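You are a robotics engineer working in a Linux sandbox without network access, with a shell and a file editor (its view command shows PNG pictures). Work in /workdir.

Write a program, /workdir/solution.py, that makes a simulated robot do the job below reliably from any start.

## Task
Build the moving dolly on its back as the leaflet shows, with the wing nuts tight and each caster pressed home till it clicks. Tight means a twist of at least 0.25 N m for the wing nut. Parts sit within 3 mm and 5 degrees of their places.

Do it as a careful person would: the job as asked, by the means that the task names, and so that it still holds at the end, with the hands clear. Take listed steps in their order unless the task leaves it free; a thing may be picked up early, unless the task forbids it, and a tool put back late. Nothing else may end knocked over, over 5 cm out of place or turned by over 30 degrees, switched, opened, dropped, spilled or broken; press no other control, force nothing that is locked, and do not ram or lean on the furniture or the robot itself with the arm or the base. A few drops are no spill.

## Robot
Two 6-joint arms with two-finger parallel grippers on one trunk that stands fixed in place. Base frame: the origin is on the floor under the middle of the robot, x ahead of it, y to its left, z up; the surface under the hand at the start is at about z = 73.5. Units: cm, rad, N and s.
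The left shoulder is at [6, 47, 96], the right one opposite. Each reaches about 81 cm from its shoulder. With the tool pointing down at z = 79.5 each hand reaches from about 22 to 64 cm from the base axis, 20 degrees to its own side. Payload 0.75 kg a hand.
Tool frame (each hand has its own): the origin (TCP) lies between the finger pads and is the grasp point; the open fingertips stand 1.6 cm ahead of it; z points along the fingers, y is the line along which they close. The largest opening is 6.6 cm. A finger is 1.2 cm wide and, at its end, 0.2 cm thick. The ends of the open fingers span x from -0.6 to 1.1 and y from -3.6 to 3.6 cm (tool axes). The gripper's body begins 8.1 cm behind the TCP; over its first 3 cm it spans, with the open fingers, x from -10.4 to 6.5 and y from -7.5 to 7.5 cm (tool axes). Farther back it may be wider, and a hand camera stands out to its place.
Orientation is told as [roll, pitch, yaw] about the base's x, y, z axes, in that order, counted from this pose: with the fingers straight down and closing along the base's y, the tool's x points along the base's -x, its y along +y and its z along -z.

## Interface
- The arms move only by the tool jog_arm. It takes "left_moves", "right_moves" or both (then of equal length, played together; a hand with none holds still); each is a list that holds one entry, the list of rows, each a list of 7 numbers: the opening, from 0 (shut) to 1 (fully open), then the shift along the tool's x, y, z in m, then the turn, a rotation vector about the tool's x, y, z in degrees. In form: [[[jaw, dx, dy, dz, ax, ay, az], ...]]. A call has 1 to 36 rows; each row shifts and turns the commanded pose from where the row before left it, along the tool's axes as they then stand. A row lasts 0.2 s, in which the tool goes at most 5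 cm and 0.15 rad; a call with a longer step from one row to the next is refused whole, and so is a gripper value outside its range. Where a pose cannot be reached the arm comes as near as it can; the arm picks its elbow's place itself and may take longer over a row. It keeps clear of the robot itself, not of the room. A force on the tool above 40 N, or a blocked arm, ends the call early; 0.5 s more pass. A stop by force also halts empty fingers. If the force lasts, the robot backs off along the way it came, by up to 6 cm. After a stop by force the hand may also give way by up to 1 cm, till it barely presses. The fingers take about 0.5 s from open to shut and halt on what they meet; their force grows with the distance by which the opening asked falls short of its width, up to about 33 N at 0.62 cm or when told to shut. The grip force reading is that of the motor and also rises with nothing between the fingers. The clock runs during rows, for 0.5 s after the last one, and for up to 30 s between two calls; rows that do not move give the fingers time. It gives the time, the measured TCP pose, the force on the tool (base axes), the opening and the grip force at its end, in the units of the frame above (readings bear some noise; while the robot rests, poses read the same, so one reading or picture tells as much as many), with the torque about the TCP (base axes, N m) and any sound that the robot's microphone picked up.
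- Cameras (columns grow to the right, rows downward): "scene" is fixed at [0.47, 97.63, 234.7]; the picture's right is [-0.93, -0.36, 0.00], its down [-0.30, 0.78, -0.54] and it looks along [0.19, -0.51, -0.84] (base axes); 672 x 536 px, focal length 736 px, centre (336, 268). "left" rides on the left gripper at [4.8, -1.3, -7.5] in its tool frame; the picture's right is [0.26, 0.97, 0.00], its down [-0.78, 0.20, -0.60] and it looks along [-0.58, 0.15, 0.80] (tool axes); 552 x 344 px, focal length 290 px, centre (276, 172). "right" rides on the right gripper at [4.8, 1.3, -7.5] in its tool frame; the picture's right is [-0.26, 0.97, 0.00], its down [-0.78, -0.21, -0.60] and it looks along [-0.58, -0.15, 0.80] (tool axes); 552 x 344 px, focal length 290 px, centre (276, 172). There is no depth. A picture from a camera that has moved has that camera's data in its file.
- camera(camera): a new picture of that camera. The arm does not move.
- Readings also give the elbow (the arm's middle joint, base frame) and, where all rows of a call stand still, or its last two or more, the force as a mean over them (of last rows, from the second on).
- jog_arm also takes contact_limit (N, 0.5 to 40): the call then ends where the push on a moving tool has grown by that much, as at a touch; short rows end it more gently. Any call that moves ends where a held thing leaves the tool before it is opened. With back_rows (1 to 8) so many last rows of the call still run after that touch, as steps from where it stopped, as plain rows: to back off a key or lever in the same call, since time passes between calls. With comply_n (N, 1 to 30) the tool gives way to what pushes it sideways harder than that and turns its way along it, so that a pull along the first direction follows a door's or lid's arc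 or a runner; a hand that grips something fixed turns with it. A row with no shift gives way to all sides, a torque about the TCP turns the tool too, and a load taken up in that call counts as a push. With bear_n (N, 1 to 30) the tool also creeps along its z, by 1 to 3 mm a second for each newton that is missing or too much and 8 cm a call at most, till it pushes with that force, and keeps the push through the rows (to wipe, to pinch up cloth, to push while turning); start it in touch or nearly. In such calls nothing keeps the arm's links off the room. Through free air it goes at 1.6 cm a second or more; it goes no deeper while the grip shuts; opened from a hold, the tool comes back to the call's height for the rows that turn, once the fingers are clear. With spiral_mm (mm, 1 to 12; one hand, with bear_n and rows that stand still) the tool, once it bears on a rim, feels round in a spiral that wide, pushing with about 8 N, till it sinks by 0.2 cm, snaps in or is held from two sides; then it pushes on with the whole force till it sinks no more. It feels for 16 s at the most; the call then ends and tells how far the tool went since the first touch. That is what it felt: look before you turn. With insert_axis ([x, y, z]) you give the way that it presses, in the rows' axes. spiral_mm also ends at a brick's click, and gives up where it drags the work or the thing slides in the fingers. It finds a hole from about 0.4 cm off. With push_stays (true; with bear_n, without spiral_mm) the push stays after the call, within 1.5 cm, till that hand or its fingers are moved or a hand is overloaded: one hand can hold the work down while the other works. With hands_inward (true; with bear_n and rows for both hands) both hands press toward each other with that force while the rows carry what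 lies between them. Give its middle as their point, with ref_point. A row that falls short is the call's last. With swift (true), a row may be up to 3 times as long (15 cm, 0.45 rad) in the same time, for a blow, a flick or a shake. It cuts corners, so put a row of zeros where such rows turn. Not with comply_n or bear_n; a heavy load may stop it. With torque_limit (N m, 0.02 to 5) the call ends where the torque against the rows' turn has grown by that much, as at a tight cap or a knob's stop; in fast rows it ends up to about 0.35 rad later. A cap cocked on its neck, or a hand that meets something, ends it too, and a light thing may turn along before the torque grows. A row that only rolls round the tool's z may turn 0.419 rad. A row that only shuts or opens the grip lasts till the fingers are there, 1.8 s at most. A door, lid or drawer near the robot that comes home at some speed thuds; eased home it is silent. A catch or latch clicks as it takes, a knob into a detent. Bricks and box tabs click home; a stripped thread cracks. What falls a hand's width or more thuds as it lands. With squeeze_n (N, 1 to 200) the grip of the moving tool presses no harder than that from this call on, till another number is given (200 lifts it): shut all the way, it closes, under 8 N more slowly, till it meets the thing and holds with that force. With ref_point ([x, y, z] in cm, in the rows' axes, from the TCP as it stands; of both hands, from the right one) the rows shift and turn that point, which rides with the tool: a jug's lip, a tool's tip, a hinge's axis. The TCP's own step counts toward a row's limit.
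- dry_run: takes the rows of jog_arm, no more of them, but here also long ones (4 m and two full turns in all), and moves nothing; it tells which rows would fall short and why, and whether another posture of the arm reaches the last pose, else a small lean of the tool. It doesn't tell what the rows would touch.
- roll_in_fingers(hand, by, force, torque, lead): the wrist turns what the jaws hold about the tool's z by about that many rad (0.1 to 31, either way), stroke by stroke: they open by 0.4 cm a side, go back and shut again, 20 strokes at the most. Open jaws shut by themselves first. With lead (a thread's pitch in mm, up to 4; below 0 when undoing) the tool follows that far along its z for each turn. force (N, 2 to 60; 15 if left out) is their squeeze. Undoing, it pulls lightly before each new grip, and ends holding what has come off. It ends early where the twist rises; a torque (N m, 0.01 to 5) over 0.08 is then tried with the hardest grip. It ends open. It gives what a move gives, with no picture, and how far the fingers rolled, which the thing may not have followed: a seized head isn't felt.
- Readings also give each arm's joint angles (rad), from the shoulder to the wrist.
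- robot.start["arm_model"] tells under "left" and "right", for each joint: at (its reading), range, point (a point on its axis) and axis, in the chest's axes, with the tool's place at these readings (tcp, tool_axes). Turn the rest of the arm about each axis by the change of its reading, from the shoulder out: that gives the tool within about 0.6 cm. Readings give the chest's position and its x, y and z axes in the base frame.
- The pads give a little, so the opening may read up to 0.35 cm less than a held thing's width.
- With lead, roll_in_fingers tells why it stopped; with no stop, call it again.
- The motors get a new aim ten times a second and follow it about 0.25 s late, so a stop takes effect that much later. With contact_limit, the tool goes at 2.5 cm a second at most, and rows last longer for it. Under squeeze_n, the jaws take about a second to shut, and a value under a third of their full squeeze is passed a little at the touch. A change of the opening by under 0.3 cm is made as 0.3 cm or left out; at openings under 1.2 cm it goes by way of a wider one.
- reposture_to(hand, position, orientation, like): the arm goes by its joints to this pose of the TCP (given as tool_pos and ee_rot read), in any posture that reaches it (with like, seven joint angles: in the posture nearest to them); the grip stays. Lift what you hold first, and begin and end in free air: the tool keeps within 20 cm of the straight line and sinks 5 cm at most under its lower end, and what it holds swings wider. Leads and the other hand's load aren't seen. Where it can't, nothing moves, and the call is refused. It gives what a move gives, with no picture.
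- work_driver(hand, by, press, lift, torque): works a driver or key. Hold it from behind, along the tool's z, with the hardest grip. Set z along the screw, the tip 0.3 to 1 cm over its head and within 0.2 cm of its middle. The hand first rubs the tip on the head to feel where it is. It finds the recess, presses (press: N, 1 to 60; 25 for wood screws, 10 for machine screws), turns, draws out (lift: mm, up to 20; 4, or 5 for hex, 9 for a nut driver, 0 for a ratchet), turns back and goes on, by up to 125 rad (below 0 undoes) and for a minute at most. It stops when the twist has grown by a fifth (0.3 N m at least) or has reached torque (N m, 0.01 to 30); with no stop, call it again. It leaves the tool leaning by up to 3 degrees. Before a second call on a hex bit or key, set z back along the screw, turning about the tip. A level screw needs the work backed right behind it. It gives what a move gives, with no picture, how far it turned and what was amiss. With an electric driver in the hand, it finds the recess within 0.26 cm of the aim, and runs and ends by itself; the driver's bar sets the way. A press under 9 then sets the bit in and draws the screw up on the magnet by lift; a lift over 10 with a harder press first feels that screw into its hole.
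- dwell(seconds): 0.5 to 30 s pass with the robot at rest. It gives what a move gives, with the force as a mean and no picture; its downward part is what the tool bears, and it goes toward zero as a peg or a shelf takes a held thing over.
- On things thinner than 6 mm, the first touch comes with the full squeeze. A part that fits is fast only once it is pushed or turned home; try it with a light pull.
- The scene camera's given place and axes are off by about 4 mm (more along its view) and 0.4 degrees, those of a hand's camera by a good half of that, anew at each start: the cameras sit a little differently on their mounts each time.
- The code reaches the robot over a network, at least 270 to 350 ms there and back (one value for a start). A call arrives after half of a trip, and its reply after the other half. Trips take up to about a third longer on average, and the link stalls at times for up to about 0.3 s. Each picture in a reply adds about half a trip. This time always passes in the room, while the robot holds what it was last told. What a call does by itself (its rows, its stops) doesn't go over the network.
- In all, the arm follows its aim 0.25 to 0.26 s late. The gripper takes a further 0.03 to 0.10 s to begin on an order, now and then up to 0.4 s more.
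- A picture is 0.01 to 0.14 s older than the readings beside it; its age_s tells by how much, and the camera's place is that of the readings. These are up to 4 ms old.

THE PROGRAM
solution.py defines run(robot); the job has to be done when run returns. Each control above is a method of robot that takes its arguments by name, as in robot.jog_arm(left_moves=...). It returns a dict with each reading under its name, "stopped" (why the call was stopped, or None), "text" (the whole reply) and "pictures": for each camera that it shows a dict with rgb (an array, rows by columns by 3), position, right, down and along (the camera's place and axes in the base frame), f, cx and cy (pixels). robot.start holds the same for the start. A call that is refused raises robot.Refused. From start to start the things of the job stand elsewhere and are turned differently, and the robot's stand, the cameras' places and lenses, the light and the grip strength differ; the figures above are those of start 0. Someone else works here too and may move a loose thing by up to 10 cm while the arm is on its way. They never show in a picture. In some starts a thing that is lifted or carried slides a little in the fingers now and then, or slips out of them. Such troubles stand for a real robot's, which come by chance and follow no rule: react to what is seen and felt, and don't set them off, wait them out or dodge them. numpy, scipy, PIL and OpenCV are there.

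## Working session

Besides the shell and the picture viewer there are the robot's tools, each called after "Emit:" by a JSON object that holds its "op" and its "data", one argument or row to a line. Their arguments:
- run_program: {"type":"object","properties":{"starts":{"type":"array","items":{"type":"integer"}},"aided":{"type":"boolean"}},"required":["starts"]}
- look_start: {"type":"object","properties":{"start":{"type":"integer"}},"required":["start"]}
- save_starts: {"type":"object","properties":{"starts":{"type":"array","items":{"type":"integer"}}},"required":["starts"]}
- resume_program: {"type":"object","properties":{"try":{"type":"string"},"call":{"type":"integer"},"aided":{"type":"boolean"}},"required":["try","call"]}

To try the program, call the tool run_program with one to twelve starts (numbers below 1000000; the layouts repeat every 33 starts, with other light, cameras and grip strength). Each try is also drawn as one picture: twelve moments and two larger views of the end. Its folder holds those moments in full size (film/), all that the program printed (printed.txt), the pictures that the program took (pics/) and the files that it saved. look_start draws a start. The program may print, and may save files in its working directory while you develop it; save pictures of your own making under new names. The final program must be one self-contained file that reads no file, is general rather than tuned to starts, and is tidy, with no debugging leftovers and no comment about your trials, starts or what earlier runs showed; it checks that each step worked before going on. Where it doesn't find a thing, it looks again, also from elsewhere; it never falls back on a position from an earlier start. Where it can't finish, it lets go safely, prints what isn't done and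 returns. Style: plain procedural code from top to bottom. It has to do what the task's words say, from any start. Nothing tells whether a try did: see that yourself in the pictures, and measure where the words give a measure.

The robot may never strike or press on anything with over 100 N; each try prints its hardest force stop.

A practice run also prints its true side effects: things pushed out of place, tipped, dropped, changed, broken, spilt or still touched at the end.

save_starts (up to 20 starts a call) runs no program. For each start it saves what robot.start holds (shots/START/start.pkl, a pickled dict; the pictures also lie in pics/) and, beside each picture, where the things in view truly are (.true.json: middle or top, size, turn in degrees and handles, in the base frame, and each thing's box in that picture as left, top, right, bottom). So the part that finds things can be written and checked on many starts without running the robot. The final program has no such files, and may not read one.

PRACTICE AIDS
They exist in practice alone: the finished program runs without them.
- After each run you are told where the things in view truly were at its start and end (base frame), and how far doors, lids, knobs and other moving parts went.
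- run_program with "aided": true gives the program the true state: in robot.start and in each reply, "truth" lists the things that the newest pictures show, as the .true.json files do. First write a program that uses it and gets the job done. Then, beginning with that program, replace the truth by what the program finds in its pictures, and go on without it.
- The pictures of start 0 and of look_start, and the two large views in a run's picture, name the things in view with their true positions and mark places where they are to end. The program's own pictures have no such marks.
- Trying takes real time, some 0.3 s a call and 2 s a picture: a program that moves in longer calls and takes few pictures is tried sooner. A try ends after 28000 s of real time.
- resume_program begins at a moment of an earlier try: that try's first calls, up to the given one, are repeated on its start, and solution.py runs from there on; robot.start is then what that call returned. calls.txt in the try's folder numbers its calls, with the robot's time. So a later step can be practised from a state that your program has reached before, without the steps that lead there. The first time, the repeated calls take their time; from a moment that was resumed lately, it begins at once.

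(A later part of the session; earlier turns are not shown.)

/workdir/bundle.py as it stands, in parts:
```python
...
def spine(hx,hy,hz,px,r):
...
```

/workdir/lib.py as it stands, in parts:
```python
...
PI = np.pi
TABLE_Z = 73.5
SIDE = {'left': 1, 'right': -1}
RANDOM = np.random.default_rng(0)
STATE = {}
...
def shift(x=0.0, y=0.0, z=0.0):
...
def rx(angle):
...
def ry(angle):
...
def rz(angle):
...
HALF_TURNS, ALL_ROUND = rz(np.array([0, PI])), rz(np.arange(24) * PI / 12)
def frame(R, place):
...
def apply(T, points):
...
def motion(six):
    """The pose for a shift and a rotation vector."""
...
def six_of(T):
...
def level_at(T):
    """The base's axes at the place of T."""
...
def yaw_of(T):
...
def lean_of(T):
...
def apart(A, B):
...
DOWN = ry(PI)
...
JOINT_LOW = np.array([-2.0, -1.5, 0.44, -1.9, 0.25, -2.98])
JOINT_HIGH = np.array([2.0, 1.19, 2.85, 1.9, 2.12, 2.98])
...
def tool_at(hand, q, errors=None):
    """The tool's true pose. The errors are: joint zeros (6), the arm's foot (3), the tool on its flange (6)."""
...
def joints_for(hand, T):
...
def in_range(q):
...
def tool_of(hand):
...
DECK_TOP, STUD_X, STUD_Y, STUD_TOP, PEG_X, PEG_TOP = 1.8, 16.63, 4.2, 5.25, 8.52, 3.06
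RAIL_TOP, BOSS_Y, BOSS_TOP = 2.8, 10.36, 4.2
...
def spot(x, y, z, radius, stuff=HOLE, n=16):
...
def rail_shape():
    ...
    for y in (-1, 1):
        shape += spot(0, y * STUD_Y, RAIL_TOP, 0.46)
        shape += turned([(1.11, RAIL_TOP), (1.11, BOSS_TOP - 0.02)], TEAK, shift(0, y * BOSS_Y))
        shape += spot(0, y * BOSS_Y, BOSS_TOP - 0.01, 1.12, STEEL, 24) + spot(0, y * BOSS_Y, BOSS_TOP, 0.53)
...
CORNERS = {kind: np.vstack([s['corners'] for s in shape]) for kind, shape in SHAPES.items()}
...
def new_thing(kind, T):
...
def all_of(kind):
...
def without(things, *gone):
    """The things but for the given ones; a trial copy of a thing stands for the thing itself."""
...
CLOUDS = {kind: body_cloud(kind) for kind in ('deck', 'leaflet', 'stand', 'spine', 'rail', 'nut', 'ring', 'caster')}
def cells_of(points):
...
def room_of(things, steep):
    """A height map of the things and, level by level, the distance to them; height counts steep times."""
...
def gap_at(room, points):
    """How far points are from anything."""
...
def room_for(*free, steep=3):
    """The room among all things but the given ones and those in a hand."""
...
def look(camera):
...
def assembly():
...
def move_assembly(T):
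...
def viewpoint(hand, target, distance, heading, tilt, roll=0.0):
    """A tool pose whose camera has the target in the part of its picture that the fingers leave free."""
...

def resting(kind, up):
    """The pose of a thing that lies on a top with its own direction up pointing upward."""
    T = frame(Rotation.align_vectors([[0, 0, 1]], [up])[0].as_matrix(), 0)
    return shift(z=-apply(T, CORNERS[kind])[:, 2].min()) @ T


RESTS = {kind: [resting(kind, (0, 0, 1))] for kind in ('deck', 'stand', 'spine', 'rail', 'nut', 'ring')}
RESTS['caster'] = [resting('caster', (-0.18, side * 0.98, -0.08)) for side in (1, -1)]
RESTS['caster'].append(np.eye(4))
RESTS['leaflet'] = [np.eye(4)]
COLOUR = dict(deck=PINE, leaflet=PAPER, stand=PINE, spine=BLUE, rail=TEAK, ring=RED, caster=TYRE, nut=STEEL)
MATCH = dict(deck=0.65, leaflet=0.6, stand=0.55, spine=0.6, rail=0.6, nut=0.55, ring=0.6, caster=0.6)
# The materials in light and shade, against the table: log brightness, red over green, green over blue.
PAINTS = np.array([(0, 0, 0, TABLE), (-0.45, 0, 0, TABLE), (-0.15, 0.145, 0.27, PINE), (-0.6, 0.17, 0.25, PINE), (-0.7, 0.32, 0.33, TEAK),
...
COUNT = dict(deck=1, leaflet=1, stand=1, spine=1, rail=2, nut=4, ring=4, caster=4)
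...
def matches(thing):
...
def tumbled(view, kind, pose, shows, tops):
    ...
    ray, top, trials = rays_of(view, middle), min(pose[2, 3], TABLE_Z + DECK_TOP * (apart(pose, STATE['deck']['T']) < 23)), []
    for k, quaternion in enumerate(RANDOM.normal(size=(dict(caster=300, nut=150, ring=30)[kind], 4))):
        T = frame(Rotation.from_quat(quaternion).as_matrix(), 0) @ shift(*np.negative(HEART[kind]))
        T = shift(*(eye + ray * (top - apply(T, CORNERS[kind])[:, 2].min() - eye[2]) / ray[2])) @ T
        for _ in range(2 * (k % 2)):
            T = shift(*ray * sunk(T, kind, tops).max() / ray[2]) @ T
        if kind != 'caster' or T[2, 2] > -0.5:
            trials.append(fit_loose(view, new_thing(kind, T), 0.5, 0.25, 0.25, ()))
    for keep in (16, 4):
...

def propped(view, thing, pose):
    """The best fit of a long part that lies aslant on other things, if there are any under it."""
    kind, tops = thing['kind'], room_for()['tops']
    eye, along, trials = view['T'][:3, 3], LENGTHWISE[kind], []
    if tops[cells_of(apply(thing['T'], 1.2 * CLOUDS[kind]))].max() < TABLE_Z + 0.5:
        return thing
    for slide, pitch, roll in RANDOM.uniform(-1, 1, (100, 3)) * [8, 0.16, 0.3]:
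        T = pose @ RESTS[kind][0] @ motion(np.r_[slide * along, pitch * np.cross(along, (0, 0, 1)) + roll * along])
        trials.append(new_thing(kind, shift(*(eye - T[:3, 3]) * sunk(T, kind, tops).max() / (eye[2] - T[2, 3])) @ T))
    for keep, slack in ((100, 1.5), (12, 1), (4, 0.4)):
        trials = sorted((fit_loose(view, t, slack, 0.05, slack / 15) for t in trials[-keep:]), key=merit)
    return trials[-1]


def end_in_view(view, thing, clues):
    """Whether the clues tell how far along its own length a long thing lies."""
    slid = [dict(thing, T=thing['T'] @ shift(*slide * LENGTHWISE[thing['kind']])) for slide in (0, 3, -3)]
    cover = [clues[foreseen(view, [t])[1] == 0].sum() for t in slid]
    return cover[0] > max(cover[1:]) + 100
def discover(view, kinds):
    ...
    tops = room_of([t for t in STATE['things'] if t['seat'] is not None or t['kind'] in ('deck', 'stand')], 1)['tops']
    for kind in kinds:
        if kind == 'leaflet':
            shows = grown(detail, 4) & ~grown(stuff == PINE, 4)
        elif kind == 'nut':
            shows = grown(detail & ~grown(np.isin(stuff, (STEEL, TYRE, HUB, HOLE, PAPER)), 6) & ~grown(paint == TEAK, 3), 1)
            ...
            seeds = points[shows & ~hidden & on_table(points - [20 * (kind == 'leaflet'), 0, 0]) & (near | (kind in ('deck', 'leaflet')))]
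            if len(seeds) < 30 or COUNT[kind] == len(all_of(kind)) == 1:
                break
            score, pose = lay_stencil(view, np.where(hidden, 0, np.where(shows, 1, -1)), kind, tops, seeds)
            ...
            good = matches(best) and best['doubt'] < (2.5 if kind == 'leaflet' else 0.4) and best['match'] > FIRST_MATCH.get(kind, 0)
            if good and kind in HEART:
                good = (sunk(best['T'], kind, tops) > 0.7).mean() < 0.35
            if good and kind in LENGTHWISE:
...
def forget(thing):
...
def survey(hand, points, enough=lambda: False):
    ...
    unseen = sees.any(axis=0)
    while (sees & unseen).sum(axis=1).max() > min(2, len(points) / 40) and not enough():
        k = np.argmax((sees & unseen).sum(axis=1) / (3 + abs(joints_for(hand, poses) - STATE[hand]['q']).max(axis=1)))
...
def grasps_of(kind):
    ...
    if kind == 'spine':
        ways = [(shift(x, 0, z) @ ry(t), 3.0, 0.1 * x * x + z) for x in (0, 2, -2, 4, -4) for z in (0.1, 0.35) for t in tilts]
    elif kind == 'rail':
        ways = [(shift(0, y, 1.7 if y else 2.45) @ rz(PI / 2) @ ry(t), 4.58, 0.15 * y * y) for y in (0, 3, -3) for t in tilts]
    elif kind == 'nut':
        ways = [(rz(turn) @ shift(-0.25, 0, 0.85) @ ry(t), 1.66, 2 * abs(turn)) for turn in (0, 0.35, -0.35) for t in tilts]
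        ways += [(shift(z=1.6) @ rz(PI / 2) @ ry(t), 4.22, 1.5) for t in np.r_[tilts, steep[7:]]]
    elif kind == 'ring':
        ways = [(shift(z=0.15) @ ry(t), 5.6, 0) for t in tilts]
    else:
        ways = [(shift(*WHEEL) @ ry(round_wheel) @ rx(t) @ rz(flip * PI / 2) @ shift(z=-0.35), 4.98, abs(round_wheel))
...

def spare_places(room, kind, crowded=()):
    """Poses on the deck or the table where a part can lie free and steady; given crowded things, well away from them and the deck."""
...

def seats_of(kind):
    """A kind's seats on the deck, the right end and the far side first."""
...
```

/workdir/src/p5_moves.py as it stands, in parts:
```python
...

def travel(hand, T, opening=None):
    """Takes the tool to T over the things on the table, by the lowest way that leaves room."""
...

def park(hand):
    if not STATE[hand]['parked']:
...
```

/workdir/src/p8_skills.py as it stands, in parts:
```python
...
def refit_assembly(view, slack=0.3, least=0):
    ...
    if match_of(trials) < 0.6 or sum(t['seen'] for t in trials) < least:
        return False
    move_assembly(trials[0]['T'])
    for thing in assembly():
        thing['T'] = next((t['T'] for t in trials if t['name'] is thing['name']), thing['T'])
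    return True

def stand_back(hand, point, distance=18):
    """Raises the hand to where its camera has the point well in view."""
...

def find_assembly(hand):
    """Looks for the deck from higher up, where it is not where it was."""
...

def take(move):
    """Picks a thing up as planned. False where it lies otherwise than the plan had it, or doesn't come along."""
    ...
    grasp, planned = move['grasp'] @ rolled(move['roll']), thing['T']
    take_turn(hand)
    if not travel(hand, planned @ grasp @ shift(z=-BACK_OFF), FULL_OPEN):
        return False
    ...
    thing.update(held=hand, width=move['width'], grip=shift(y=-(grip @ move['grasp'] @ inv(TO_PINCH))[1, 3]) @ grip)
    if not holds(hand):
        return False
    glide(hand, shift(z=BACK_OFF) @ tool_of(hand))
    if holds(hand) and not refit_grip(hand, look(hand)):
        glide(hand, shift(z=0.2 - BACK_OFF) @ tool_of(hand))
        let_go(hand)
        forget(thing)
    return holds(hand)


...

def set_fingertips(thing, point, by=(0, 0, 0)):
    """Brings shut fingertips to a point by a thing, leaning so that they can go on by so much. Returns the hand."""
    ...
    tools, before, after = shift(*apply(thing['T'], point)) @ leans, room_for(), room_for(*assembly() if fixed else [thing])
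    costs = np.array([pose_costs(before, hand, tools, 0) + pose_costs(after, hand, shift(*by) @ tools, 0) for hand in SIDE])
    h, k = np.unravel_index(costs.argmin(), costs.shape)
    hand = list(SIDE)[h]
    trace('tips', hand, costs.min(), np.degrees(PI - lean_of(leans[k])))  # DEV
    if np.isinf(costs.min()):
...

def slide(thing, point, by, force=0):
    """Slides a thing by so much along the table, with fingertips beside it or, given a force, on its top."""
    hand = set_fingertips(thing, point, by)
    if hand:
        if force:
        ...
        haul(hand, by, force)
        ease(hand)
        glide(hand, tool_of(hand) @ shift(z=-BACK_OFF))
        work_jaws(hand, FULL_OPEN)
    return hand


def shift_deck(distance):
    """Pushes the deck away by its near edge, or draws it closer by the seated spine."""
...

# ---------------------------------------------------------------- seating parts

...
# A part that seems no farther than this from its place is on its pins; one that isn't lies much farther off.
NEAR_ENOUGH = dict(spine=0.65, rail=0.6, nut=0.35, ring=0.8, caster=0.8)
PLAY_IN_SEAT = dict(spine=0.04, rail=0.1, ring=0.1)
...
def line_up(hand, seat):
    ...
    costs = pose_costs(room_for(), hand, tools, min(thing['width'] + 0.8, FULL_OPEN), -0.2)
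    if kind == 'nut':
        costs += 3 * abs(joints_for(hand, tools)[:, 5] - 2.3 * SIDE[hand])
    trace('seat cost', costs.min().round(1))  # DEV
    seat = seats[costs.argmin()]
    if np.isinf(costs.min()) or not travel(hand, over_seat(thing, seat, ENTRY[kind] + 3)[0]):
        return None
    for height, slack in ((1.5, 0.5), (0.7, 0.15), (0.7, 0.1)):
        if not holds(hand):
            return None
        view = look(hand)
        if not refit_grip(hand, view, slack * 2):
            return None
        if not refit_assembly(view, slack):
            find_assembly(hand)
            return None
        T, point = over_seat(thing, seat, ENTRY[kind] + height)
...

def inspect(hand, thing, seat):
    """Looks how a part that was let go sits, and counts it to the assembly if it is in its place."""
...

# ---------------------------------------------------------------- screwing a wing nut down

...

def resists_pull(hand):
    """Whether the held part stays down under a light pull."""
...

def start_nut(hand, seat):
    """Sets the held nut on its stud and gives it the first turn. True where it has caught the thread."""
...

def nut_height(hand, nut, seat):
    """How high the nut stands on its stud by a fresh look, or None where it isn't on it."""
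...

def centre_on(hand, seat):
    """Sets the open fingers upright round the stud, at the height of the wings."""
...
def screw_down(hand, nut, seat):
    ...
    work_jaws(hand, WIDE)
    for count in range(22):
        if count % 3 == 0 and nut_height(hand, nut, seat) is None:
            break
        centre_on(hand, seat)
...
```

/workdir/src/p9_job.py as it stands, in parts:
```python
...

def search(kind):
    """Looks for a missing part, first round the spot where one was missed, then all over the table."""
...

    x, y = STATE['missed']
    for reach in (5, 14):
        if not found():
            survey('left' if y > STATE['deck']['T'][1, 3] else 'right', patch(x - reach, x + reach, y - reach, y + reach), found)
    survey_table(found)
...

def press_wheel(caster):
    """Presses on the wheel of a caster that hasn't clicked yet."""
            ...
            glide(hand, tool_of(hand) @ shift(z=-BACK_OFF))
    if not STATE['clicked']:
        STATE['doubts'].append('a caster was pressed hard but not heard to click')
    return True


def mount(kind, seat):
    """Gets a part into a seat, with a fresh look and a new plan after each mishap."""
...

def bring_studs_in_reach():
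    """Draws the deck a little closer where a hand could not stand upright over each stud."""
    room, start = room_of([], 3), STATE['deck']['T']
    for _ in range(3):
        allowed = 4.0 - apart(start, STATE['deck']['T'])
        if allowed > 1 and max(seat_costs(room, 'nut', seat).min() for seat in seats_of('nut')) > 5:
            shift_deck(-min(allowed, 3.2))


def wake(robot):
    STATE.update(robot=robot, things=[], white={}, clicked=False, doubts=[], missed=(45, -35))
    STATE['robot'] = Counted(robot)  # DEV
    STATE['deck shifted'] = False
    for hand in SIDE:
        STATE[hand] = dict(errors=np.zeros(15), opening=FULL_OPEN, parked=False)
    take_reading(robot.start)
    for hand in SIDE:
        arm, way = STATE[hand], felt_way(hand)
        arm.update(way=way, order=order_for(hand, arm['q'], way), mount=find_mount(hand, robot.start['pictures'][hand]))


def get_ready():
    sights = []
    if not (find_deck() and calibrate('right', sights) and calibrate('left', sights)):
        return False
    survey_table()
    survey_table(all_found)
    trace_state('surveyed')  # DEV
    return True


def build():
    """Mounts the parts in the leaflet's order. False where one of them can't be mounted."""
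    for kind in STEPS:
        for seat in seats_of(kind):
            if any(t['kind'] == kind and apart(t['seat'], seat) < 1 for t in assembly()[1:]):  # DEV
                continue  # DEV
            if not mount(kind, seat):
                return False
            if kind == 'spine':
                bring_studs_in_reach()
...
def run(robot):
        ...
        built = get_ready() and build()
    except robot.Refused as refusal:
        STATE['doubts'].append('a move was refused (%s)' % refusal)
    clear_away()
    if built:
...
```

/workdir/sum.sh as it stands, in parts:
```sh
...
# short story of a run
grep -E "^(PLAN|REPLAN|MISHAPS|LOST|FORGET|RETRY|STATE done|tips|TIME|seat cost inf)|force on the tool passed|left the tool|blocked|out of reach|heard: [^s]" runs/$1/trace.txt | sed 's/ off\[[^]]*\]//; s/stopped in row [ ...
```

```bash
cd /workdir && cat t_d.py t_plan.py; cat build.py sub.py
```

```text
from bundle import *
from truth import things
from t_c import draw
import time
def truth_for(s):
    return [(L.KIND_OF[t['name']],np.array(t['centre']),t) for t in things(s%33) if t['name'] in L.KIND_OF]
def centre(t):
    c=apply(t['T'],L.CORNERS[t['kind']]); return (c.min(0)+c.max(0))/2
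def compare(s):
    out=[];tr=truth_for(s)
    for k,c,t in tr:
        d=[np.hypot(*(centre(o)-c)[:2]) for o in L.all_of(k)]
        if not d or min(d)>(3 if k=='caster' else 1.8): out.append('MISS %s %s tilt %s'%(k,c[:2],t.get('tilt')))
    for o in L.STATE['things']:
        d=[np.hypot(*(centre(o)-c)[:2]) for k,c,t in tr if k==o['kind']]
        if o['kind']!='leaflet' and (not d or min(d)>(3 if o['kind']=='caster' else 1.8)): out.append('extra %s %s'%(o['kind'],centre(o)[:2].round(1)))
    return out
if __name__=='__main__':
  for name in sys.argv[1:]:
    s=int(name.split('start')[1]); vs=load([name+'/../'+name][:0] or []) 
    D=pickle.load(open(f'runs/{name}/trace.pkl','rb'))
    L.STATE.update(pickle.loads(D['states']['surveyed']))
    vs=[v for v in D['views'] if v['tag']=='take_in']
    L.STATE['deck']['name']=object(); L.STATE['things']=[L.STATE['deck']]+[dict(t,name=object()) for t in vs[0]['things'] if t['kind']=='leaflet']; L.LOG['lines']=[]; t0=time.time()
    for k,v in enumerate(vs):
        rgb=cv2.imdecode(v['png'],1); view=dict(v['view'],rgb=rgb,image=cv2.GaussianBlur(rgb.astype(np.float32),(0,0),0.6))
        view['robot']=[dict(t,name=object()) for t in view['robot']]; L.trace('=== ',k); take_in(view)
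        cv2.imwrite(f'v/d{s}_{k:02d}.png',draw(view,L.STATE['things'],1.3))
    open(f'v/d{s}.txt','w').write('\n'.join(L.LOG['lines']))
    pickle.dump(dict(L.STATE),open(f'v/state{s%33}.pkl','wb'))
    print(name,len(vs),'%.0fs'%(time.time()-t0),{k:len(L.all_of(k)) for k in L.COLOUR if len(L.all_of(k))!=dict(rail=2,nut=4,ring=4,caster=4).get(k,1)},compare(s),flush=True)
from lib import *
import sys,glob
def state_of(s):
    f=sorted(glob.glob(f'runs/0[1-9][0-9]_start{s}/trace.pkl'))
    for f in f[::-1]:
        st=pickle.load(open(f,'rb'))['states'] or {}
        if 'surveyed' in st and not f.startswith('runs/018'): return pickle.loads(st['surveyed'])
    return pickle.load(open(f'v/state{s}.pkl','rb'))
if __name__=='__main__':
  for s in map(int,sys.argv[1:]):
    STATE.update(state_of(s))
    t0=time.time(); out=[]
    for kind in STEPS:
        for seat in seats_of(kind):
            things=loose(kind); word=''
            for leg in range(4):
                m=best_move(things,seat); t=m['thing']
                if not np.isfinite(m['cost']):
                    c=clearing_move(things,0)
                    if c: word+='(%s %s%.0f %s)'%(c['thing']['kind'],c['hand'][0],c['cost'],c['place'][:2,3].round()); c['thing']['T']=c['place']; continue
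                    word+='FAIL%s'%('seat' if np.isinf(seat_costs(room_for(),kind,seat).min()) else t['T'][:2,3].round()); t.update(T=STATE['deck']['T']@seat,seat=seat); break
                word+=m['hand'][0]+('%.0f'%m['cost'] if leg==0 else '')+('/' if m['roll'] else '')+('*' if kind in('nut','caster') and m['width'] in (4.22,1.94) else '')
                if m['place'] is None: t.update(T=STATE['deck']['T']@seat,seat=seat); break
                t['T']=m['place']; things=[t]
            out.append(word)
        out.append('|')
    print(s,' '.join(out),'%.0fs'%(time.time()-t0),flush=True)
import sys,glob,re
def source(parts,dev=True):
    s=''.join(open(p).read() for p in parts)
    if not dev: s=''.join(l for l in s.splitlines(True) if '# DEV' not in l)
    return s
if __name__=='__main__':
    a=sys.argv[1:]
    core=sorted(glob.glob('/workdir/src/p*.py'))
    if a==['final']: s=source(core,False)
    else: s=source(core+['/workdir/src/dev.py']+a)
    open('/workdir/solution.py','w').write(s)
    open('/workdir/lib.py','w').write(source(core+['/workdir/src/dev.py']))
    compile(s,'solution.py','exec')
def sub(f,a,b):
    f=f if '/' in f else __import__('glob').glob('/workdir/src/'+f+'*')[0]
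    s=open(f).read(); assert s.count(a)==1,(f,a,s.count(a)); open(f,'w').write(s.replace(a,b))
```

```bash
cd /workdir && ls runs/027_start33 | grep -v '^f[0-9]' ; cat runs/027_start33/printed.txt | tail; tail -5 runs/027_start33/calls.txt; grep -h "^travel" runs/027_start*/trace.txt runs/023_start*/trace.txt | awk '{print $3,$4}' | sort | uniq -c | sort -rn; cat bundle.py | head -30; nproc
```

```text
calls.txt
film
film.png
pics
printed.txt
solution.py
trace.pkl
trace.txt
Not done: 1 of the 2 rails not mounted; 4 of the 4 wing nuts not mounted; 4 of the 4 bumper rings not mounted; 4 of the 4 casters not mounted
500 1426.6 s jog_arm
501 1427.0 s camera
502 1439.9 s jog_arm
503 1440.2 s camera
504 1445.5 s jog_arm
   1018 0 0
     39 0 0.25
     12 84 0.25
      9 101 -0.25
      5 82 0.25
      4 86 0.25
      4 82 0
      3 96 0
      3 89 0
      3 86 0
      2 89 0.25
      1 96 0.25
      1 96 -0.25
      1 101 0
      1 0 -0.25
"""Refines shape numbers over saved views; each thing's pose in each view is free."""
import pickle,glob,sys
import numpy as np, cv2
import lib as L
from lib import *
from scipy.spatial import cKDTree
L.LOG['nosave']=True
def load(runs):
    out=[]
    for r in runs:
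        for f in sorted(glob.glob(f'runs/{r}*/trace.pkl')):
            for v in pickle.load(open(f,'rb'))['views']:
                if 'png' not in v: continue
                rgb=cv2.imdecode(v['png'],1)
                v['view'].update(rgb=rgb,image=cv2.GaussianBlur(rgb.astype(np.float32),(0,0),0.6)); v['run']=f.split('/')[1]; v['view'].setdefault('robot',v['view'].get('fingers'))
                out.append(v)
    return out
def setshape(kind,shape):
    L.SHAPES[kind]=shape; L.CORNERS[kind]=np.vstack([s['corners'] for s in shape]); L.RADIUS[kind]=np.linalg.norm(L.CORNERS[kind],axis=1).max()
def refine(kind,maker,P,views,rounds=3,least=0.6,fixed=()):
    items=[]
    for v in views:
        for t in v['used']:
            if t['kind']==kind and t.get('match',0)>least and t.get('seen',0)>25:
                own=min([o for o in v['things'] if o['kind']==kind],key=lambda o:apart(o['T'],t['T']))
                items.append((v,dict(t),[o for o in v['things'] if o is not own and o['T'] is not None]))
    print(kind,len(items),'views')
    names=[k for k in P if k not in fixed]
    for it in range(rounds):
        base=maker(**P); var=[maker(**{**P,k:P[k]+1e-5}) for k in names]
2
```

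```bash
cd /workdir && cp -r src old/src_027 && cat > e1.py <<'EOF'
from sub import sub
# shapes
sub('p2', """        shape += spot(0, y * STUD_Y, RAIL_TOP, 0.46)
""", """        shape += spot(0, y * STUD_Y, RAIL_TOP, 0.46) + spot(0, y * STUD_Y, 0, 0.46) + spot(0, y * BOSS_Y, 0, 0.53)
""")
# travel
s=open('src/p5_moves.py').read()
a=s.index('def travel('); b=s.index('def park(')
s=s[:a]+'''def routes(hand, qa, qb):
    """Ways from one posture to another, as lists of postures, the lowest and shortest first."""
    found = []
    for z in (0, 82, 83.5, 85, 87, 89, 92, 96, 101):
        ua, ub = raised(hand, qa, z), raised(hand, qb, z)
        middles = ((ua + ub) / 2 + np.outer((0, 0.25, -0.25), (0, -1, 1, 0, 0, 0))).clip(JOINT_LOW, JOINT_HIGH)
        found += [np.array([qa, ua, middle, ub, qb]) for middle in middles]
    return sorted(found, key=lambda stops: tool_at(hand, stops)[:, 2, 3].max() + 3 * abs(np.diff(stops, axis=0)).sum())


def travel(hand, T, opening=None):
    """Takes the tool to T over the things on the table, by the lowest way that leaves room."""
    arm, room = STATE[hand], room_for(steep=1)
    qa, qb = arm['q'], joints_for(hand, T)
    best = (-np.inf, None)
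    for stops in routes(hand, qa, qb):
        path = np.vstack([joint_line(hand, a, b) for a, b in zip(stops, stops[1:]) if abs(a - b).max() > 1e-4] + [[qb]])
        fine = np.vstack([[qa], np.linspace(np.vstack([[qa], path[:-1]]), path, 4, axis=1)[:, 1:].reshape(-1, 6)])
        gaps, tools = path_gaps(room, hand, fine, max(arm['width'], opening or 0)), tool_at(hand, fine)
        needed = np.minimum(gaps[0] + 0.5 * apart(tools, tools[0]), gaps[-1] + 0.5 * apart(tools, tools[-1])) - 0.4
        spare = (gaps - np.minimum(needed, 2.2)).min()
        if spare > best[0]:
            best = (spare, path)
        if spare >= 0:
            break
    trace('travel', hand, tool_at(hand, best[1])[:, 2, 3].max().round(1), round(best[0], 2), len(best[1]))  # DEV
    return went_through(drive(hand, best[1], opening))


'''+s[b:]
open('src/p5_moves.py','w').write(s)

# finding
sub('p6b', '''def resting(kind, up):
    """The pose of a thing that lies on a top with its own direction up pointing upward."""
    T = frame(Rotation.align_vectors([[0, 0, 1]], [up])[0].as_matrix(), 0)
    return shift(z=-apply(T, CORNERS[kind])[:, 2].min()) @ T
''', '''def resting(kind, up):
    """The pose of a thing that lies on a top with its own direction up pointing upward."""
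    T = frame(Rotation.align_vectors([[0, 0, 1]], [up])[0].as_matrix(), 0)
    return shift(z=-apply(T, CORNERS[kind])[:, 2].min()) @ T


def rolled_over(kind, *degrees):
    """The poses of a thing that touches a top when it is rolled by these angles about its length."""
    turns = (ry if kind in ('rail', 'ring') else rx)(np.radians(degrees))
    corners = apply(turns, CORNERS[kind])
    low, high = corners.min(axis=1), corners.max(axis=1)
    return shift(*-(low + (high - low) * [0.5, 0.5, 0]).T) @ turns
''')
sub('p6b', '''RESTS['leaflet'] = [np.eye(4)]
''', '''RESTS['leaflet'] = [np.eye(4)]
FALLEN = {kind: rolled_over(kind, *degrees) for kind, degrees in dict(spine=[90], rail=[90, 130, 180], nut=[114], ring=[90]).items()}
''')
sub('p6b', '''    for k, quaternion in enumerate(RANDOM.normal(size=(dict(caster=300, nut=150, ring=30)[kind], 4))):
        T = frame(Rotation.from_quat(quaternion).as_matrix(), 0) @ shift(*np.negative(HEART[kind]))
''', '''    turns = Rotation.from_quat(RANDOM.normal(size=(dict(caster=300, nut=120, ring=60)[kind], 4))).as_matrix()
    for k, R in enumerate([*turns, *(R for rest in FALLEN.get(kind, []) for R in (ALL_ROUND @ rest)[:, :3, :3])]):
        T = frame(R, 0) @ shift(*np.negative(HEART[kind]))
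''')
sub('p6b', '''        if kind != 'caster' or T[2, 2] > -0.5:
''', '''        if T[2, 2] > dict(caster=-0.5, nut=-1, ring=-0.1)[kind]:
''')
s=open('src/p6b_finding.py').read()
a=s.index('def propped('); b=s.index('def end_in_view(')
s=s[:a]+'''def propped(view, thing, pose):
    """The best fit of a long part that has rolled over or lies aslant on other things."""
    kind, tops = thing['kind'], room_for()['tops']
    eye, along = view['T'][:3, 3], LENGTHWISE[kind]
    rests = (HALF_TURNS[:, None] @ FALLEN[kind]).reshape(-1, 4, 4)
    poses = [pose @ shift(*slide * along) @ rest for rest in rests for slide in (0, 3, -3)]
    if tops[cells_of(apply(thing['T'], 1.2 * CLOUDS[kind]))].max() > TABLE_Z + 0.5:
        for k, (slide, pitch, roll) in enumerate(RANDOM.uniform(-1, 1, (160, 3)) * [8, 0.16, 0.3]):
            rest = RESTS[kind][0] if k < 100 else rests[k % len(rests)]
            T = pose @ motion(np.r_[slide * along, pitch * np.cross(along, (0, 0, 1)) + roll * along]) @ rest
            poses.append(shift(*(eye - T[:3, 3]) * sunk(T, kind, tops).max() / (eye[2] - T[2, 3])) @ T)
    trials = [new_thing(kind, T) for T in poses]
    for keep, slack in ((len(trials), 1.5), (12, 1), (4, 0.4)):
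        trials = sorted((fit_loose(view, t, slack, 0.05, slack / 15) for t in trials[-keep:]), key=merit)
    return trials[-1]


'''+s[b:]
open('src/p6b_finding.py','w').write(s)
sub('p6b', '''    for kind in kinds:
        if kind == 'leaflet':
''', '''    for kind in kinds:
        seated = [t for t in all_of(kind) if t['seat'] is not None]
        if kind == 'leaflet':
''')
sub('p6b', '''            if len(seeds) < 30 or COUNT[kind] == len(all_of(kind)) == 1:
''', '''            if len(seeds) < 30 or COUNT[kind] == len(seated) or COUNT[kind] == len(all_of(kind)) == 1:
''')
sub('p6b', '''            if good and kind in HEART:
''', '''            good = good and all(apart(best['T'], t['T']) > 2.4 for t in seated)
            if good and kind in HEART:
''')
sub('p6b', "(sees & unseen).sum(axis=1).max() > min", "(sees & unseen).sum(axis=1).max(initial=0) > min")

# plans
sub('p7', '''for z in (0.1, 0.35) for t in tilts]
''', '''for z in (0.1, 0.35) for t in tilts]
        ways += [(shift(0, 0.5) @ rx(-PI / 2) @ ry(t) @ flip, 1.6, 0) for t in tilts for flip in HALF_TURNS]
''')
sub('p7', '''for y in (0, 3, -3) for t in tilts]
''', '''for y in (0, 3, -3) for t in tilts]
        ways += [(shift(0, y, 1.1 if y else 2.1) @ ry(PI) @ rz(PI / 2) @ ry(t), 4.58, abs(y) / 2) for y in (0, 3, -3) for t in tilts[:5]]
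        ways += [(shift(1.1, y, 1.4 if y else 2.23) @ ry(PI / 2) @ rz(PI / 2) @ ry(t) @ flip, 2.8 if y else 1.14, abs(y) / 2)
                 for y in (0, 3, -3) for t in tilts[:5] for flip in HALF_TURNS]
''')
sub('p7', '''        ways += [(shift(z=1.6) @ rz(PI / 2) @ ry(t), 4.22, 1.5) for t in np.r_[tilts, steep[7:]]]
''', '''        ways += [(shift(z=1.6) @ rz(PI / 2) @ ry(t), 4.22, 1.5) for t in tilts]
        ways += [(shift(z=1.35) @ rz(PI / 2) @ ry(t) @ shift(z=0.3), 4.22, 1.5) for t in steep[7:]]
''')
sub('p7', '''        ways = [(shift(z=0.15) @ ry(t), 5.6, 0) for t in tilts]
''', '''        ways = [(shift(z=0.15) @ ry(t), 5.6, 0) for t in tilts] + [(ry(t), 5.6, 1) for t in steep[7:11]]
''')
s=open('src/p7_plans.py').read()
a=s.index('def spare_places('); b=s.index('def seats_of(')
s=s[:a]+'''def spare_places(room, kind, rests=None, crowded=()):
    """Poses on the deck or the table where a part can lie free; given crowded things, well away from them and the deck."""
    deck, rests = STATE['deck']['T'], np.array(RESTS[kind][:2]) if rests is None else rests
    spots = [apply(deck, (x, y, 0)) for x in (-11, -7.5, -4, 0, 4, 7.5, 11) for y in (-8.4, -7, -5, 5, 7, 8.4)]
    spots = np.array(spots + [(x, y, 0) for x in np.arange(24, 58, 5.5) for y in np.arange(-56, 50, 6.0)])
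    turns = rz(yaw_of(deck) + np.arange(12 if lean_of(rests[0]) > 0.1 else 1 if kind == 'ring' else 6) * PI / 6)
    for thing in crowded:
        spots = spots[(np.hypot(*(spots - thing['T'][:3, 3])[:, :2].T) > 11) & (abs(apply(inv(deck), spots)[:, :2]) > (27, 19)).any(axis=1)]
    spots[:, 2] = room['tops'][cells_of(spots)]
    spots = spots[(spots[:, 2] < TABLE_Z + 0.05) | (abs(spots[:, 2] - TABLE_Z - DECK_TOP) < 0.05)]
    poses = (shift(*spots.T)[:, None, None] @ turns[:, None] @ rests).reshape(-1, 4, 4)
    top, points = np.repeat(spots[:, 2], len(turns) * len(rests))[:, None], apply(poses, CLOUDS[kind])
    under = np.linalg.norm(CLOUDS[kind][:, :2], axis=1) < 7.5
    steady = (abs(room['tops'][cells_of(points[:, under])] - top) < 0.05).all(axis=1) & (points[..., 1].min(axis=1) > -59)
    points[..., 2] = top + 0.6
    gaps = gap_at(room, points).min(axis=1)
    poses, gaps = poses[steady & (gaps > 0.7)], gaps[steady & (gaps > 0.7)]
    some = np.argsort(abs(poses[:, 1, 3] + 8) + RANDOM.uniform(0, 45, len(poses)))[:360]
    return poses[some], 3 * np.exp((0.7 - gaps[some]) / 0.4)


def place_costs(room, kind, places):
    """Costs by hand, place and grasp."""
    return grasp_costs(room, kind, places[:, None] @ ALIKE[kind]).min(axis=2)


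def by_places(room, kind, straight, rests=None):
    """Spare places, and for each hand, place and grasp the cost of setting a part down there and going on to its goal."""
    places, tightness = spare_places(room, kind, rests)
    at_place, onward = place_costs(room, kind, places), straight
    for _ in range(2):
        from_place = (at_place + onward[:, None]).min(axis=(0, 2), initial=np.inf)
        costs = at_place + (from_place + tightness + SET_DOWN_COST)[:, None]
        onward = np.minimum(straight, costs.min(axis=1, initial=np.inf))
    return places, costs


def pick_costs(things, whim, gone=()):
    """Costs by roll, thing, hand, like pose and grasp, with the gone things out of the way; whim varies them after a failure."""
    kind, rooms = things[0]['kind'], [room_for(t, *gone) for t in things]
    costs = np.array([[grasp_costs(room, kind, t['T'] @ ALIKE[kind], roll) for t, room in zip(things, rooms)] for roll in ROLLS])
    return costs + whim * RANDOM.random(costs.shape)


def cheapest(things, picks, places, via, straight=np.inf):
    """The cheapest move, if there is one: a pick, then straight to the seat or to one of the places."""
    onward = via.min(axis=1, initial=np.inf)
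    costs, kind = picks + np.minimum(straight, onward)[:, None], things[0]['kind']
    if np.isinf(costs.min()):
        return None
    r, t, h, alike, g = np.unravel_index(costs.argmin(), costs.shape)
    return dict(thing=things[t], hand=list(SIDE)[h], grasp=ALIKE[kind][alike] @ GRASPS[kind]['T'][g], roll=ROLLS[r],
                cost=costs.min(),  # DEV
                width=GRASPS[kind]['width'][g], opening=GRASPS[kind]['opening'][g],
                place=places[via[h, :, g].argmin()] if (onward < straight)[h, g] else None)


def best_move(things, seat, whim):
    """The cheapest way to begin bringing one of the things to the seat."""
    kind, room, picks = things[0]['kind'], room_for(*things) if len(things) == 1 else room_for(), pick_costs(things, whim)
    straight = seat_costs(room, kind, seat)
    places, via = [], straight[:, None][:, :0]
    if (picks + straight[:, None]).min() > picks.min() + SET_DOWN_COST + 1.5:
        places, via = by_places(room, kind, straight)
    return cheapest(things, picks, places, via, straight)


def righting_move(things, whim):
    """A way to begin righting a fallen part: in the end it is let go so little tilted that it topples upright."""
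    things = [t for t in things if t['kind'] in FALLEN and lean_of(t['T']) > 0.5][:1]
    if not things:
        return None
    kind, room = things[0]['kind'], room_for(*things)
    tilted, tightness = spare_places(room, kind, rolled_over(kind, 22, 32, 42))
    release = place_costs(room, kind, tilted) + (tightness + 6 * lean_of(tilted))[:, None]
    places, via = by_places(room, kind, release.min(axis=1, initial=np.inf), FALLEN[kind][:2])
    return cheapest(things, pick_costs(things, whim), np.vstack([tilted, places]), np.hstack([release, via]))


def gap_between(a, b):
    return cKDTree(apply(a['T'], CLOUDS[a['kind']])[:, :2]).query(apply(b['T'], CLOUDS[b['kind']])[:, :2])[0].min()


def clearing_move(things, whim):
    """A way to take a part that keeps the fingers from one of the things to a free place on the table."""
    for thing in things:
        near = sorted((t for t in without(loose(), thing) if t['kind'] in STEPS), key=lambda t: gap_between(t, thing))
        near = [t for t in near if gap_between(t, thing) < 4]
        for other in near if pick_costs([thing], 0, near).min() < pick_costs([thing], 0).min() - 2 else []:
            room = room_for(other)
            places, tightness = spare_places(room, other['kind'], crowded=things)
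            move = cheapest([other], pick_costs([other], whim), places, place_costs(room, other['kind'], places) + tightness[:, None])
            if move:
                return move
    return None


'''+s[b:]
open('src/p7_plans.py','w').write(s)
EOF
python3 e1.py && python3 build.py src/x9.py && python3 - <<'EOF'
from lib import *
for k in GRASPS: print(k,len(GRASPS[k]['T']),np.unique(GRASPS[k]['width'],return_counts=True))
print(np.degrees(lean_of(GRASPS['rail']['T']@DOWN)).round())
for k in FALLEN: print(k,FALLEN[k][:,:3,3],np.degrees(lean_of(FALLEN[k])))
EOF
```

```text
spine 216 (array([1.6, 3. ]), array([ 36, 180]))
rail 140 (array([1.14, 2.8 , 4.58]), array([16, 40, 84]))
nut 73 (array([1.66, 4.22]), array([39, 34]))
ring 26 (array([5.6]), array([26]))
caster 597 (array([0.94, 1.94, 3.6 , 4.98]), array([110,  51, 104, 332]))
[  0.   0.  10.  10.  10.  10.  20.  20.  20.  20.  32.  32.  32.  32.  44.  44.  44.  44.   0.   0.  10.  10.  10.  10.  20.  20.  20.  20.  32.  32.  32.  32.  44.  44.  44.  44.   0.   0.  10.
  10.  10.  10.  20.  20.  20.  20.  32.  32.  32.  32.  44.  44.  44.  44. 180. 180. 170. 170. 170. 170. 160. 160. 160. 160. 180. 180. 170. 170. 170. 170. 160. 160. 160. 160. 180. 180. 170. 170.
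 170. 170. 160. 160. 160. 160.  90.  90.  90.  90.  90.  90.  90.  90.  90.  90.  90.  90.  90.  90.  90.  90.  90.  90.  90.  90.  90.  90.  90.  90.  90.  90.  90.  90.  90.  90.  90.  90.  90.
  90.  90.  90.  90.  90.  90.  90.  90.  90.  90.  90.  90.  90.  90.  90.  90.  90.  90.  90.  90.  90.  90.  90.]
spine [[0.  0.  1.5]] [90.]
rail [[-2.1   0.    2.29]
 [-1.23  0.    3.56]
 [ 0.    0.    4.21]] [ 90. 130. 180.]
nut [[0.   0.94 1.19]] [114.]
ring [[0.  0.  2.8]] [90.]
```

```bash
cd /workdir && cat > e2.py <<'EOF'
from sub import sub
def between(f,a,b,new):
    s=open(f).read(); i=s.index(a); j=s.index(b,i) if b else len(s); open(f,'w').write(s[:i]+new+s[j:])
P8='src/p8_skills.py'; P9='src/p9_job.py'
between(P8,'def stand_back(','def find_assembly(','''def stand_back(hand, point, distance=18, elsewhere=False):
    """Raises the hand to where its camera has the point well in view, if asked from another side than now."""
    arm, heading = STATE[hand], yaw_of(tool_of(hand) @ DOWN)
    poses = np.array([viewpoint(hand, point, distance + more, heading + turn, tilt) for more in (0, 4)
                      for turn in np.arange(-6, 7) * 0.4 for tilt in (0, 0.25, -0.25, 0.5, -0.5)])
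    q = joints_for(hand, poses)
    cost = abs(q - arm['q']) @ [2, 2, 1, 1, 1, 0.6] + 100 * ~in_range(q) + 100 * (path_gaps(room_for(steep=1), hand, q, FULL_OPEN) < 2)
    cost += 50 * elsewhere * (apart(poses @ arm['mount'], tool_of(hand) @ arm['mount']) < 11)
    return travel(hand, poses[cost.argmin()], None if held_by(hand) else FULL_OPEN)


''')
# pull check moves up
s=open(P8).read(); i=s.index('def resists_pull('); j=s.index('def start_nut(')
pull=s[i:j]; s=s[:i]+s[j:]; s=s.replace('def take(move):',pull+'def take(move):'); open(P8,'w').write(s)
sub('p8','''    if not holds(hand):
        return False
    glide(hand, shift(z=BACK_OFF) @ tool_of(hand))
    if holds''','''    if not holds(hand):
        return False
    if over_deck(thing) and thing['T'][2, 3] > TABLE_Z + DECK_TOP + 2.4 and resists_pull(hand):
        let_go(hand)
        forget(thing)
        find_assembly(hand)
        return False
    glide(hand, shift(z=BACK_OFF) @ tool_of(hand))
    if holds''')
sub('p8','''def resists_pull(hand):''','''def over_deck(thing):
    return (abs(apply(inv(STATE['deck']['T']), thing['T'][:3, 3]))[:2] < (20, 13.5)).all()


def resists_pull(hand):''')
sub('p8','def set_fingertips(thing, point, by=(0, 0, 0)):','def set_fingertips(thing, point, by=(0, 0, 0), hands=tuple(SIDE)):')
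sub('p8','''pose_costs(after, hand, shift(*by) @ tools, 0) for hand in SIDE])
    h, k = np.unravel_index(costs.argmin(), costs.shape)
    hand = list(SIDE)[h]
''','''pose_costs(after, hand, shift(*by) @ tools, 0) for hand in hands])
    h, k = np.unravel_index(costs.argmin(), costs.shape)
    hand = hands[h]
''')
sub('p8','def slide(thing, point, by, force=0):','def slide(thing, point, by, force=0, hands=tuple(SIDE)):')
sub('p8','    hand = set_fingertips(thing, point, by)\n','    hand = set_fingertips(thing, point, by, hands)\n')
between(P8,'def shift_deck(','# ---------------------------------------------------------------- seating parts','''def push_deck(distance):
    """Pushes the deck away by its near edge."""
    deck = STATE['deck']
    hand = slide(deck, (0, -13.7, 0.8), deck['T'][:3, 1] * (distance + 0.9))
    if hand:
        move_assembly(deck['T'] @ shift(y=distance))
        find_assembly(hand)


def draw_deck(hand, distance):
    """Draws the deck's end on this hand's side closer, by the seated spine."""
    deck, end = STATE['deck'], -SIDE[hand]
    if slide(deck, (12 * end, 2.7, DECK_TOP + 0.6), -deck['T'][:3, 1] * (distance + 0.9), hands=[hand]):
        move_assembly(deck['T'] @ shift(-11 * end) @ rz(-end * distance / 23) @ shift(11 * end))
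        find_assembly(hand)


def drag(thing, point, by, force):
    """Slides a loose part, then looks where it has got to."""
    hand = slide(thing, point, by, force)
    if hand:
        thing['T'] = shift(*by * 0.9) @ thing['T']
        stand_back(hand, thing['T'][:3, 3], 24)
    if not (hand and refit(thing, look(hand), 1.5)):
        forget(thing)


def free_spine(spine):
    """Draws the spine out from under the robot's platform, after making room for that where the deck is in the way."""
    def gap():
        return -apply(inv(STATE['deck']['T']), spine['T'][:3, 3])[1] - 14

    wanted = np.clip(23.5 - spine['T'][0, 3], 1.5, 6)
    if gap() < wanted + 1.5 and apart(STATE['deck']['T'], STATE['deck at first']) < 1:
        push_deck(min(wanted + 2 - gap(), 3.3))
    drag(spine, (0, 0.5 * np.sign(spine['T'][0, 1]), 1.3), np.array([np.clip(gap() - 2, 1, wanted), 0, 0]), 9)


def free_part(thing):
    """Drags a part by its top, or a ring by its hole, to where fingers can take it."""
    kind, room = thing['kind'], room_for(thing)
    ways = np.vstack([ALL_ROUND[:, :3, 0] * far for far in (2, 4, 6)])
    costs = grasp_costs(room, kind, (shift(*ways.T) @ thing['T'])[:, None] @ ALIKE[kind]).min(axis=(0, 2, 3))
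    costs += [np.inf if max(sunk(shift(*way * k) @ thing['T'], kind, room['tops']).max() for k in (0.5, 1)) > 0.6 else np.linalg.norm(way) for way in ways]
    if np.isinf(costs.min()):
        return forget(thing)
    top = apply(thing['T'], HEART.get(kind, (0, 0, 0)))
    top[2] = room_for()['tops'][cells_of(top)] + 0.5
    drag(thing, apply(inv(thing['T']), top), ways[costs.argmin()], 0 if kind == 'ring' else 6)


''')
between(P8,'def inspect(','# ---------------------------------------------------------------- screwing','''def sight_part(hand, thing, seat, released):
    """The better of two fits of a part that was let go: in its seat, or as it was released over that."""
    kind, view = thing['kind'], look(hand)
    if not refit_assembly(view, 0.3) and find_assembly(hand):
        view = look(hand)
    home = seat_at(kind, seat)
    trials = [fit_loose(view, dict(thing, T=home), 0.1, 0.2 if kind in ('nut', 'caster') else 0.01, 0.01),
              fit_loose(view, dict(thing, T=home @ released), 0.4, 0.1, 0.08)]
    for t in trials:  # DEV
        trace('inspect', off_seat(t, seat).round(3).tolist(), '%.2f/%.0f astray %.2f' % (t['match'], t['seen'], astray(t, seat)))  # DEV
    trace_view('inspect', view, trials[-1])  # DEV
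    return max(trials, key=lambda t: t['match'] + 0.05 * (t is trials[0]))


def inspect(hand, thing, seat, fast):
    """Counts a part to the assembly if it was felt to be fast or is seen in its place, from up to three sides."""
    kind = thing['kind']
    if ALIKE_IN_SEAT[kind] is ALL_ROUND:
        seat = seat @ rz(yaw_of(inv(seat_at(kind, seat)) @ thing['T']))
    released, thing['T'] = inv(seat_at(kind, seat)) @ thing['T'], seat_at(kind, seat)
    for attempt in range(3):
        stand_back(hand, thing['T'][:3, 3], 18 + 2 * attempt, attempt > 0)
        seen = sight_part(hand, thing, seat, released)
        sits = matches(seen) and astray(seen, seat) < NEAR_ENOUGH[kind]
        if sits or fast:
            thing.update(seat=seat, T=seen['T'] if sits else seat_at(kind, seat))
            return True
    thing['T'] = seen['T']
    if not matches(seen):
        forget(thing)
    return False


''')
between(P8,'def nut_height(','def centre_on(','''def sight_nut(hand, nut, seat):
    """Finds how the wings stand. False where the stud is in plain view with no nut on it."""
    view = look(hand)
    refit_assembly(view, 0.3)
    nut['T'] = shift(z=off_seat(nut, seat)[2].clip(0, ENTRY['nut'])) @ level_at(seat_at('nut', seat)) @ rz(yaw_of(nut['T']))
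    best = max((fit_loose(view, dict(nut, T=nut['T'] @ rz(turn)), 0.08, 0.15, 0.02) for turn in np.arange(-4, 4) * PI / 8), key=merit)
    trace_view('nut', view, best)  # DEV
    trace('nut', six_of(inv(nut['T']) @ best['T']).round(3).tolist(), 'height %.2f' % off_seat(best, seat)[2])  # DEV
    if matches(best):
        nut['T'] = level_at(nut['T']) @ rz(yaw_of(best['T']))
    return best['match'] > 0.3 or best['seen'] < 20


''')
sub('p8','''    for count in range(22):
        if count % 3 == 0 and nut_height(hand, nut, seat) is None:
''','''    for count in range(30):
        if count % 3 == 0 and not sight_nut(hand, nut, seat):
''')
sub('p8','NEAR_ENOUGH = dict(spine=0.65, rail=0.6, nut=0.35, ring=0.8, caster=0.8)','NEAR_ENOUGH = dict(spine=0.65, rail=0.6, nut=0.8, ring=0.8, caster=0.8)')

between(P9,"    if kind == 'nut':\n        if not screw_down",'def press_wheel(','''    if kind == 'nut':
        fast = screw_down(hand, thing, turned)
    else:
        fast = kind == 'caster' and press_till_click(hand)
        let_go(hand)
    if not inspect(hand, thing, turned, fast):
        return False
    if kind == 'nut' and not fast:
        STATE['doubts'].append('a wing nut is on its stud but did not get tight')
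    if kind == 'caster' and not fast and not press_wheel(thing):
        STATE['doubts'].append('a caster was pressed hard but not heard to click')
    return True


''')
sub('p8','''            break
    ease(hand)


def sight_part''','''            break
    ease(hand)
    return STATE['clicked']


def sight_part''')
sub('p9','''    if not STATE['clicked']:
        STATE['doubts'].append('a caster was pressed hard but not heard to click')
    return True


def mount''','''    return STATE['clicked']


def mount''')
between(P9,'def mount(','def wake(','''def bring_studs_in_reach():
    """Draws an end of the deck a little closer where its hand could not stand upright over each stud."""
    room, seats = room_of([], 3), seats_of('nut')
    for _ in range(3):
        costs = [seat_costs(room, 'nut', seat).min() for seat in seats]
        if max(costs) > 5 and apart(STATE['deck']['T'], STATE['deck at first']) < 2.6:
            draw_deck('right' if seats[np.argmax(costs)][0, 3] > 0 else 'left', 3.0)


def next_move(things, seat, mishaps):
    """The next move for the things, or for a neighbour that is in their way; None where no grasp will do."""
    whim = min(mishaps, 4)
    move = clearing_move(things, whim) if mishaps == 4 else None
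    return move or best_move(things, seat, whim) or righting_move(things, whim) or clearing_move(things, whim)


def mount(kind, seat):
    """Gets a part into a seat, with a fresh look and a new plan after each mishap."""
    mishaps = 0
    for _ in range(24):
        if mishaps:  # DEV
            trace('MISHAPS', mishaps)  # DEV
        if mishaps > 10:
            break
        if len(all_of(kind)) < COUNT[kind]:
            search(kind)
        things = [t for t in loose(kind) if over_deck(t)] or loose(kind)
        if not things:
            mishaps += 3
        elif np.isinf(seat_costs(room_for(*things), kind, seat).min()):
            mishaps += 3
            trace('SEAT out of reach')  # DEV
            x, y = seat_at(kind, seat)[:2, 3]
            survey(hand_for(y), patch(x - 6, x + 6, y - 6, y + 6))
            if kind != 'spine':
                bring_studs_in_reach()
        elif not (move := next_move(things, seat, mishaps)):
            mishaps += 1
            trace('STUCK', kind, things[0]['T'][:3, 3])  # DEV
            (free_spine if kind == 'spine' and things[0]['T'][0, 3] < 23 else free_part)(things[0])
        elif not take(move):
            mishaps += 1
        elif move['place'] is not None:
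            set_down(move['hand'], move['place'])
        elif put_in(move['hand'], seat):
            return True
        else:
            mishaps += 1
    return False


''')
sub('p8','''    take_turn(hand)
    if not travel(hand, planned''','''    trace('PLAN', thing['kind'], thing['T'][:3, 3], hand, 'cost %.1f width %.1f roll %.2f lean %.0f own %.0f' % (move['cost'], move['width'], move['roll'], np.degrees(PI - lean_of(thing['T'] @ move['grasp'])), np.degrees(lean_of(thing['T']))), None if move['place'] is None else (move['place'][:3, 3], np.degrees(lean_of(move['place'])).round()))  # DEV
    take_turn(hand)
    if not travel(hand, planned''')
sub('p9','''def search(kind):''','''def hand_for(y):
    return 'left' if y > STATE['deck']['T'][1, 3] else 'right'


def search(kind):''')
sub('p9','''    x, y = STATE['missed']
''','''    x, y = np.clip(STATE['missed'], (20, -58), (74, 58))
''')
sub('p9',"survey('left' if y > STATE['deck']['T'][1, 3] else 'right', patch(","survey(hand_for(y), patch(")
sub('p9',"    STATE['deck shifted'] = False\n","")
sub('p9','''        return False
    survey_table()
''','''        return False
    STATE['deck at first'] = STATE['deck']['T']
    survey_table()
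''')
sub('p9','''    except robot.Refused as refusal:
        STATE['doubts'].append('a move was refused (%s)' % refusal)
''','''    except (robot.Refused, ValueError) as trouble:
        STATE['doubts'].append('the work broke off (%s)' % trouble)
        import traceback; trace(traceback.format_exc())  # DEV
''')
sub('/workdir/src/dev.py',"    take_reading(robot.start)\n","    take_reading(robot.start)\n    STATE.setdefault('deck at first', STATE['deck']['T'])\n")
EOF
python3 e2.py && python3 build.py src/x9.py && sed -i 's/STATE done|tips/STATE done|STUCK|SEAT|tips/' sum.sh && cat > t_reach.py <<'EOF'
from t_plan import *
for s in range(33):
    try: STATE.update(state_of(s))
    except Exception as e: print(s,'none'); continue
    room,seats=room_of([],3),seats_of('nut'); T0=STATE['deck']['T']
    f=lambda:[round(seat_costs(room,'nut',x).min(),1) for x in seats]
    c=f()
    if max(c)>4:
        sp=loose('spine')[0]; sp.update(seat=seats_of('spine')[0],T=T0@seats_of('spine')[0])
        hand='right' if seats[np.argmax(c)][0,3]>0 else 'left'; end=-SIDE[hand]
        leans = (ALL_ROUND[:, None] @ ry(np.radians([0, 12, -12, 24, -24, 36, -36])) @ DOWN @ shift(-0.3, 0, -1.59)).reshape(-1, 4, 4)
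        tools=shift(*apply(T0,(12*end,2.7,DECK_TOP+.6)))@leans
        k=pose_costs(room_for(),hand,tools,0)+pose_costs(room_for(*assembly()),hand,shift(*-T0[:3,1]*3.9)@tools,0)
        move_assembly(T0 @ shift(-11 * end) @ rz(-end * 3 / 23) @ shift(11 * end))
        near=sorted((round(gap_between(t,STATE['deck']),1),t['kind']) for t in loose())[:2]
        print(s,T0[:2,3],c,hand,'tips %.1f lean %.0f'%(k.min(),np.degrees(PI-lean_of(leans[k.argmin()]))),'->',f(),near)
EOF
python3 t_reach.py
```

```text
1 none
2 none
4 none
5 none
6 [43.5  10.25] [np.float64(inf), np.float64(0.2), np.float64(0.2), np.float64(0.4)] right tips 2.9 lean 24 -> [np.float64(0.9), np.float64(0.1), np.float64(0.2), np.float64(0.4)] [(np.float64(4.1), 'nut'), (np.float64(4.8), 'ring')]
8 none
9 none
11 none
13 none
14 none
16 none
18 none
19 [48.77 10.64] [np.float64(inf), np.float64(0.4), np.float64(0.1), np.float64(0.2)] right tips 3.0 lean 24 -> [np.float64(2.3), np.float64(0.2), np.float64(0.1), np.float64(0.2)] [(np.float64(1.1), 'rail'), (np.float64(2.2), 'ring')]
21 none
22 none
23 none
26 none
27 none
28 [43.05 15.46] [np.float64(inf), np.float64(0.4), np.float64(0.2), np.float64(0.6)] right tips 2.7 lean 24 -> [np.float64(1.5), np.float64(0.2), np.float64(0.2), np.float64(0.5)] [(np.float64(1.1), 'rail'), (np.float64(3.1), 'caster')]
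29 none
30 none
31 none
32 [48.53  7.91] [np.float64(inf), np.float64(0.2), np.float64(0.1), np.float64(0.3)] right tips 3.6 lean 24 -> [np.float64(0.9), np.float64(0.1), np.float64(0.1), np.float64(0.2)] [(np.float64(4.5), 'nut'), (np.float64(4.9), 'rail')]
```

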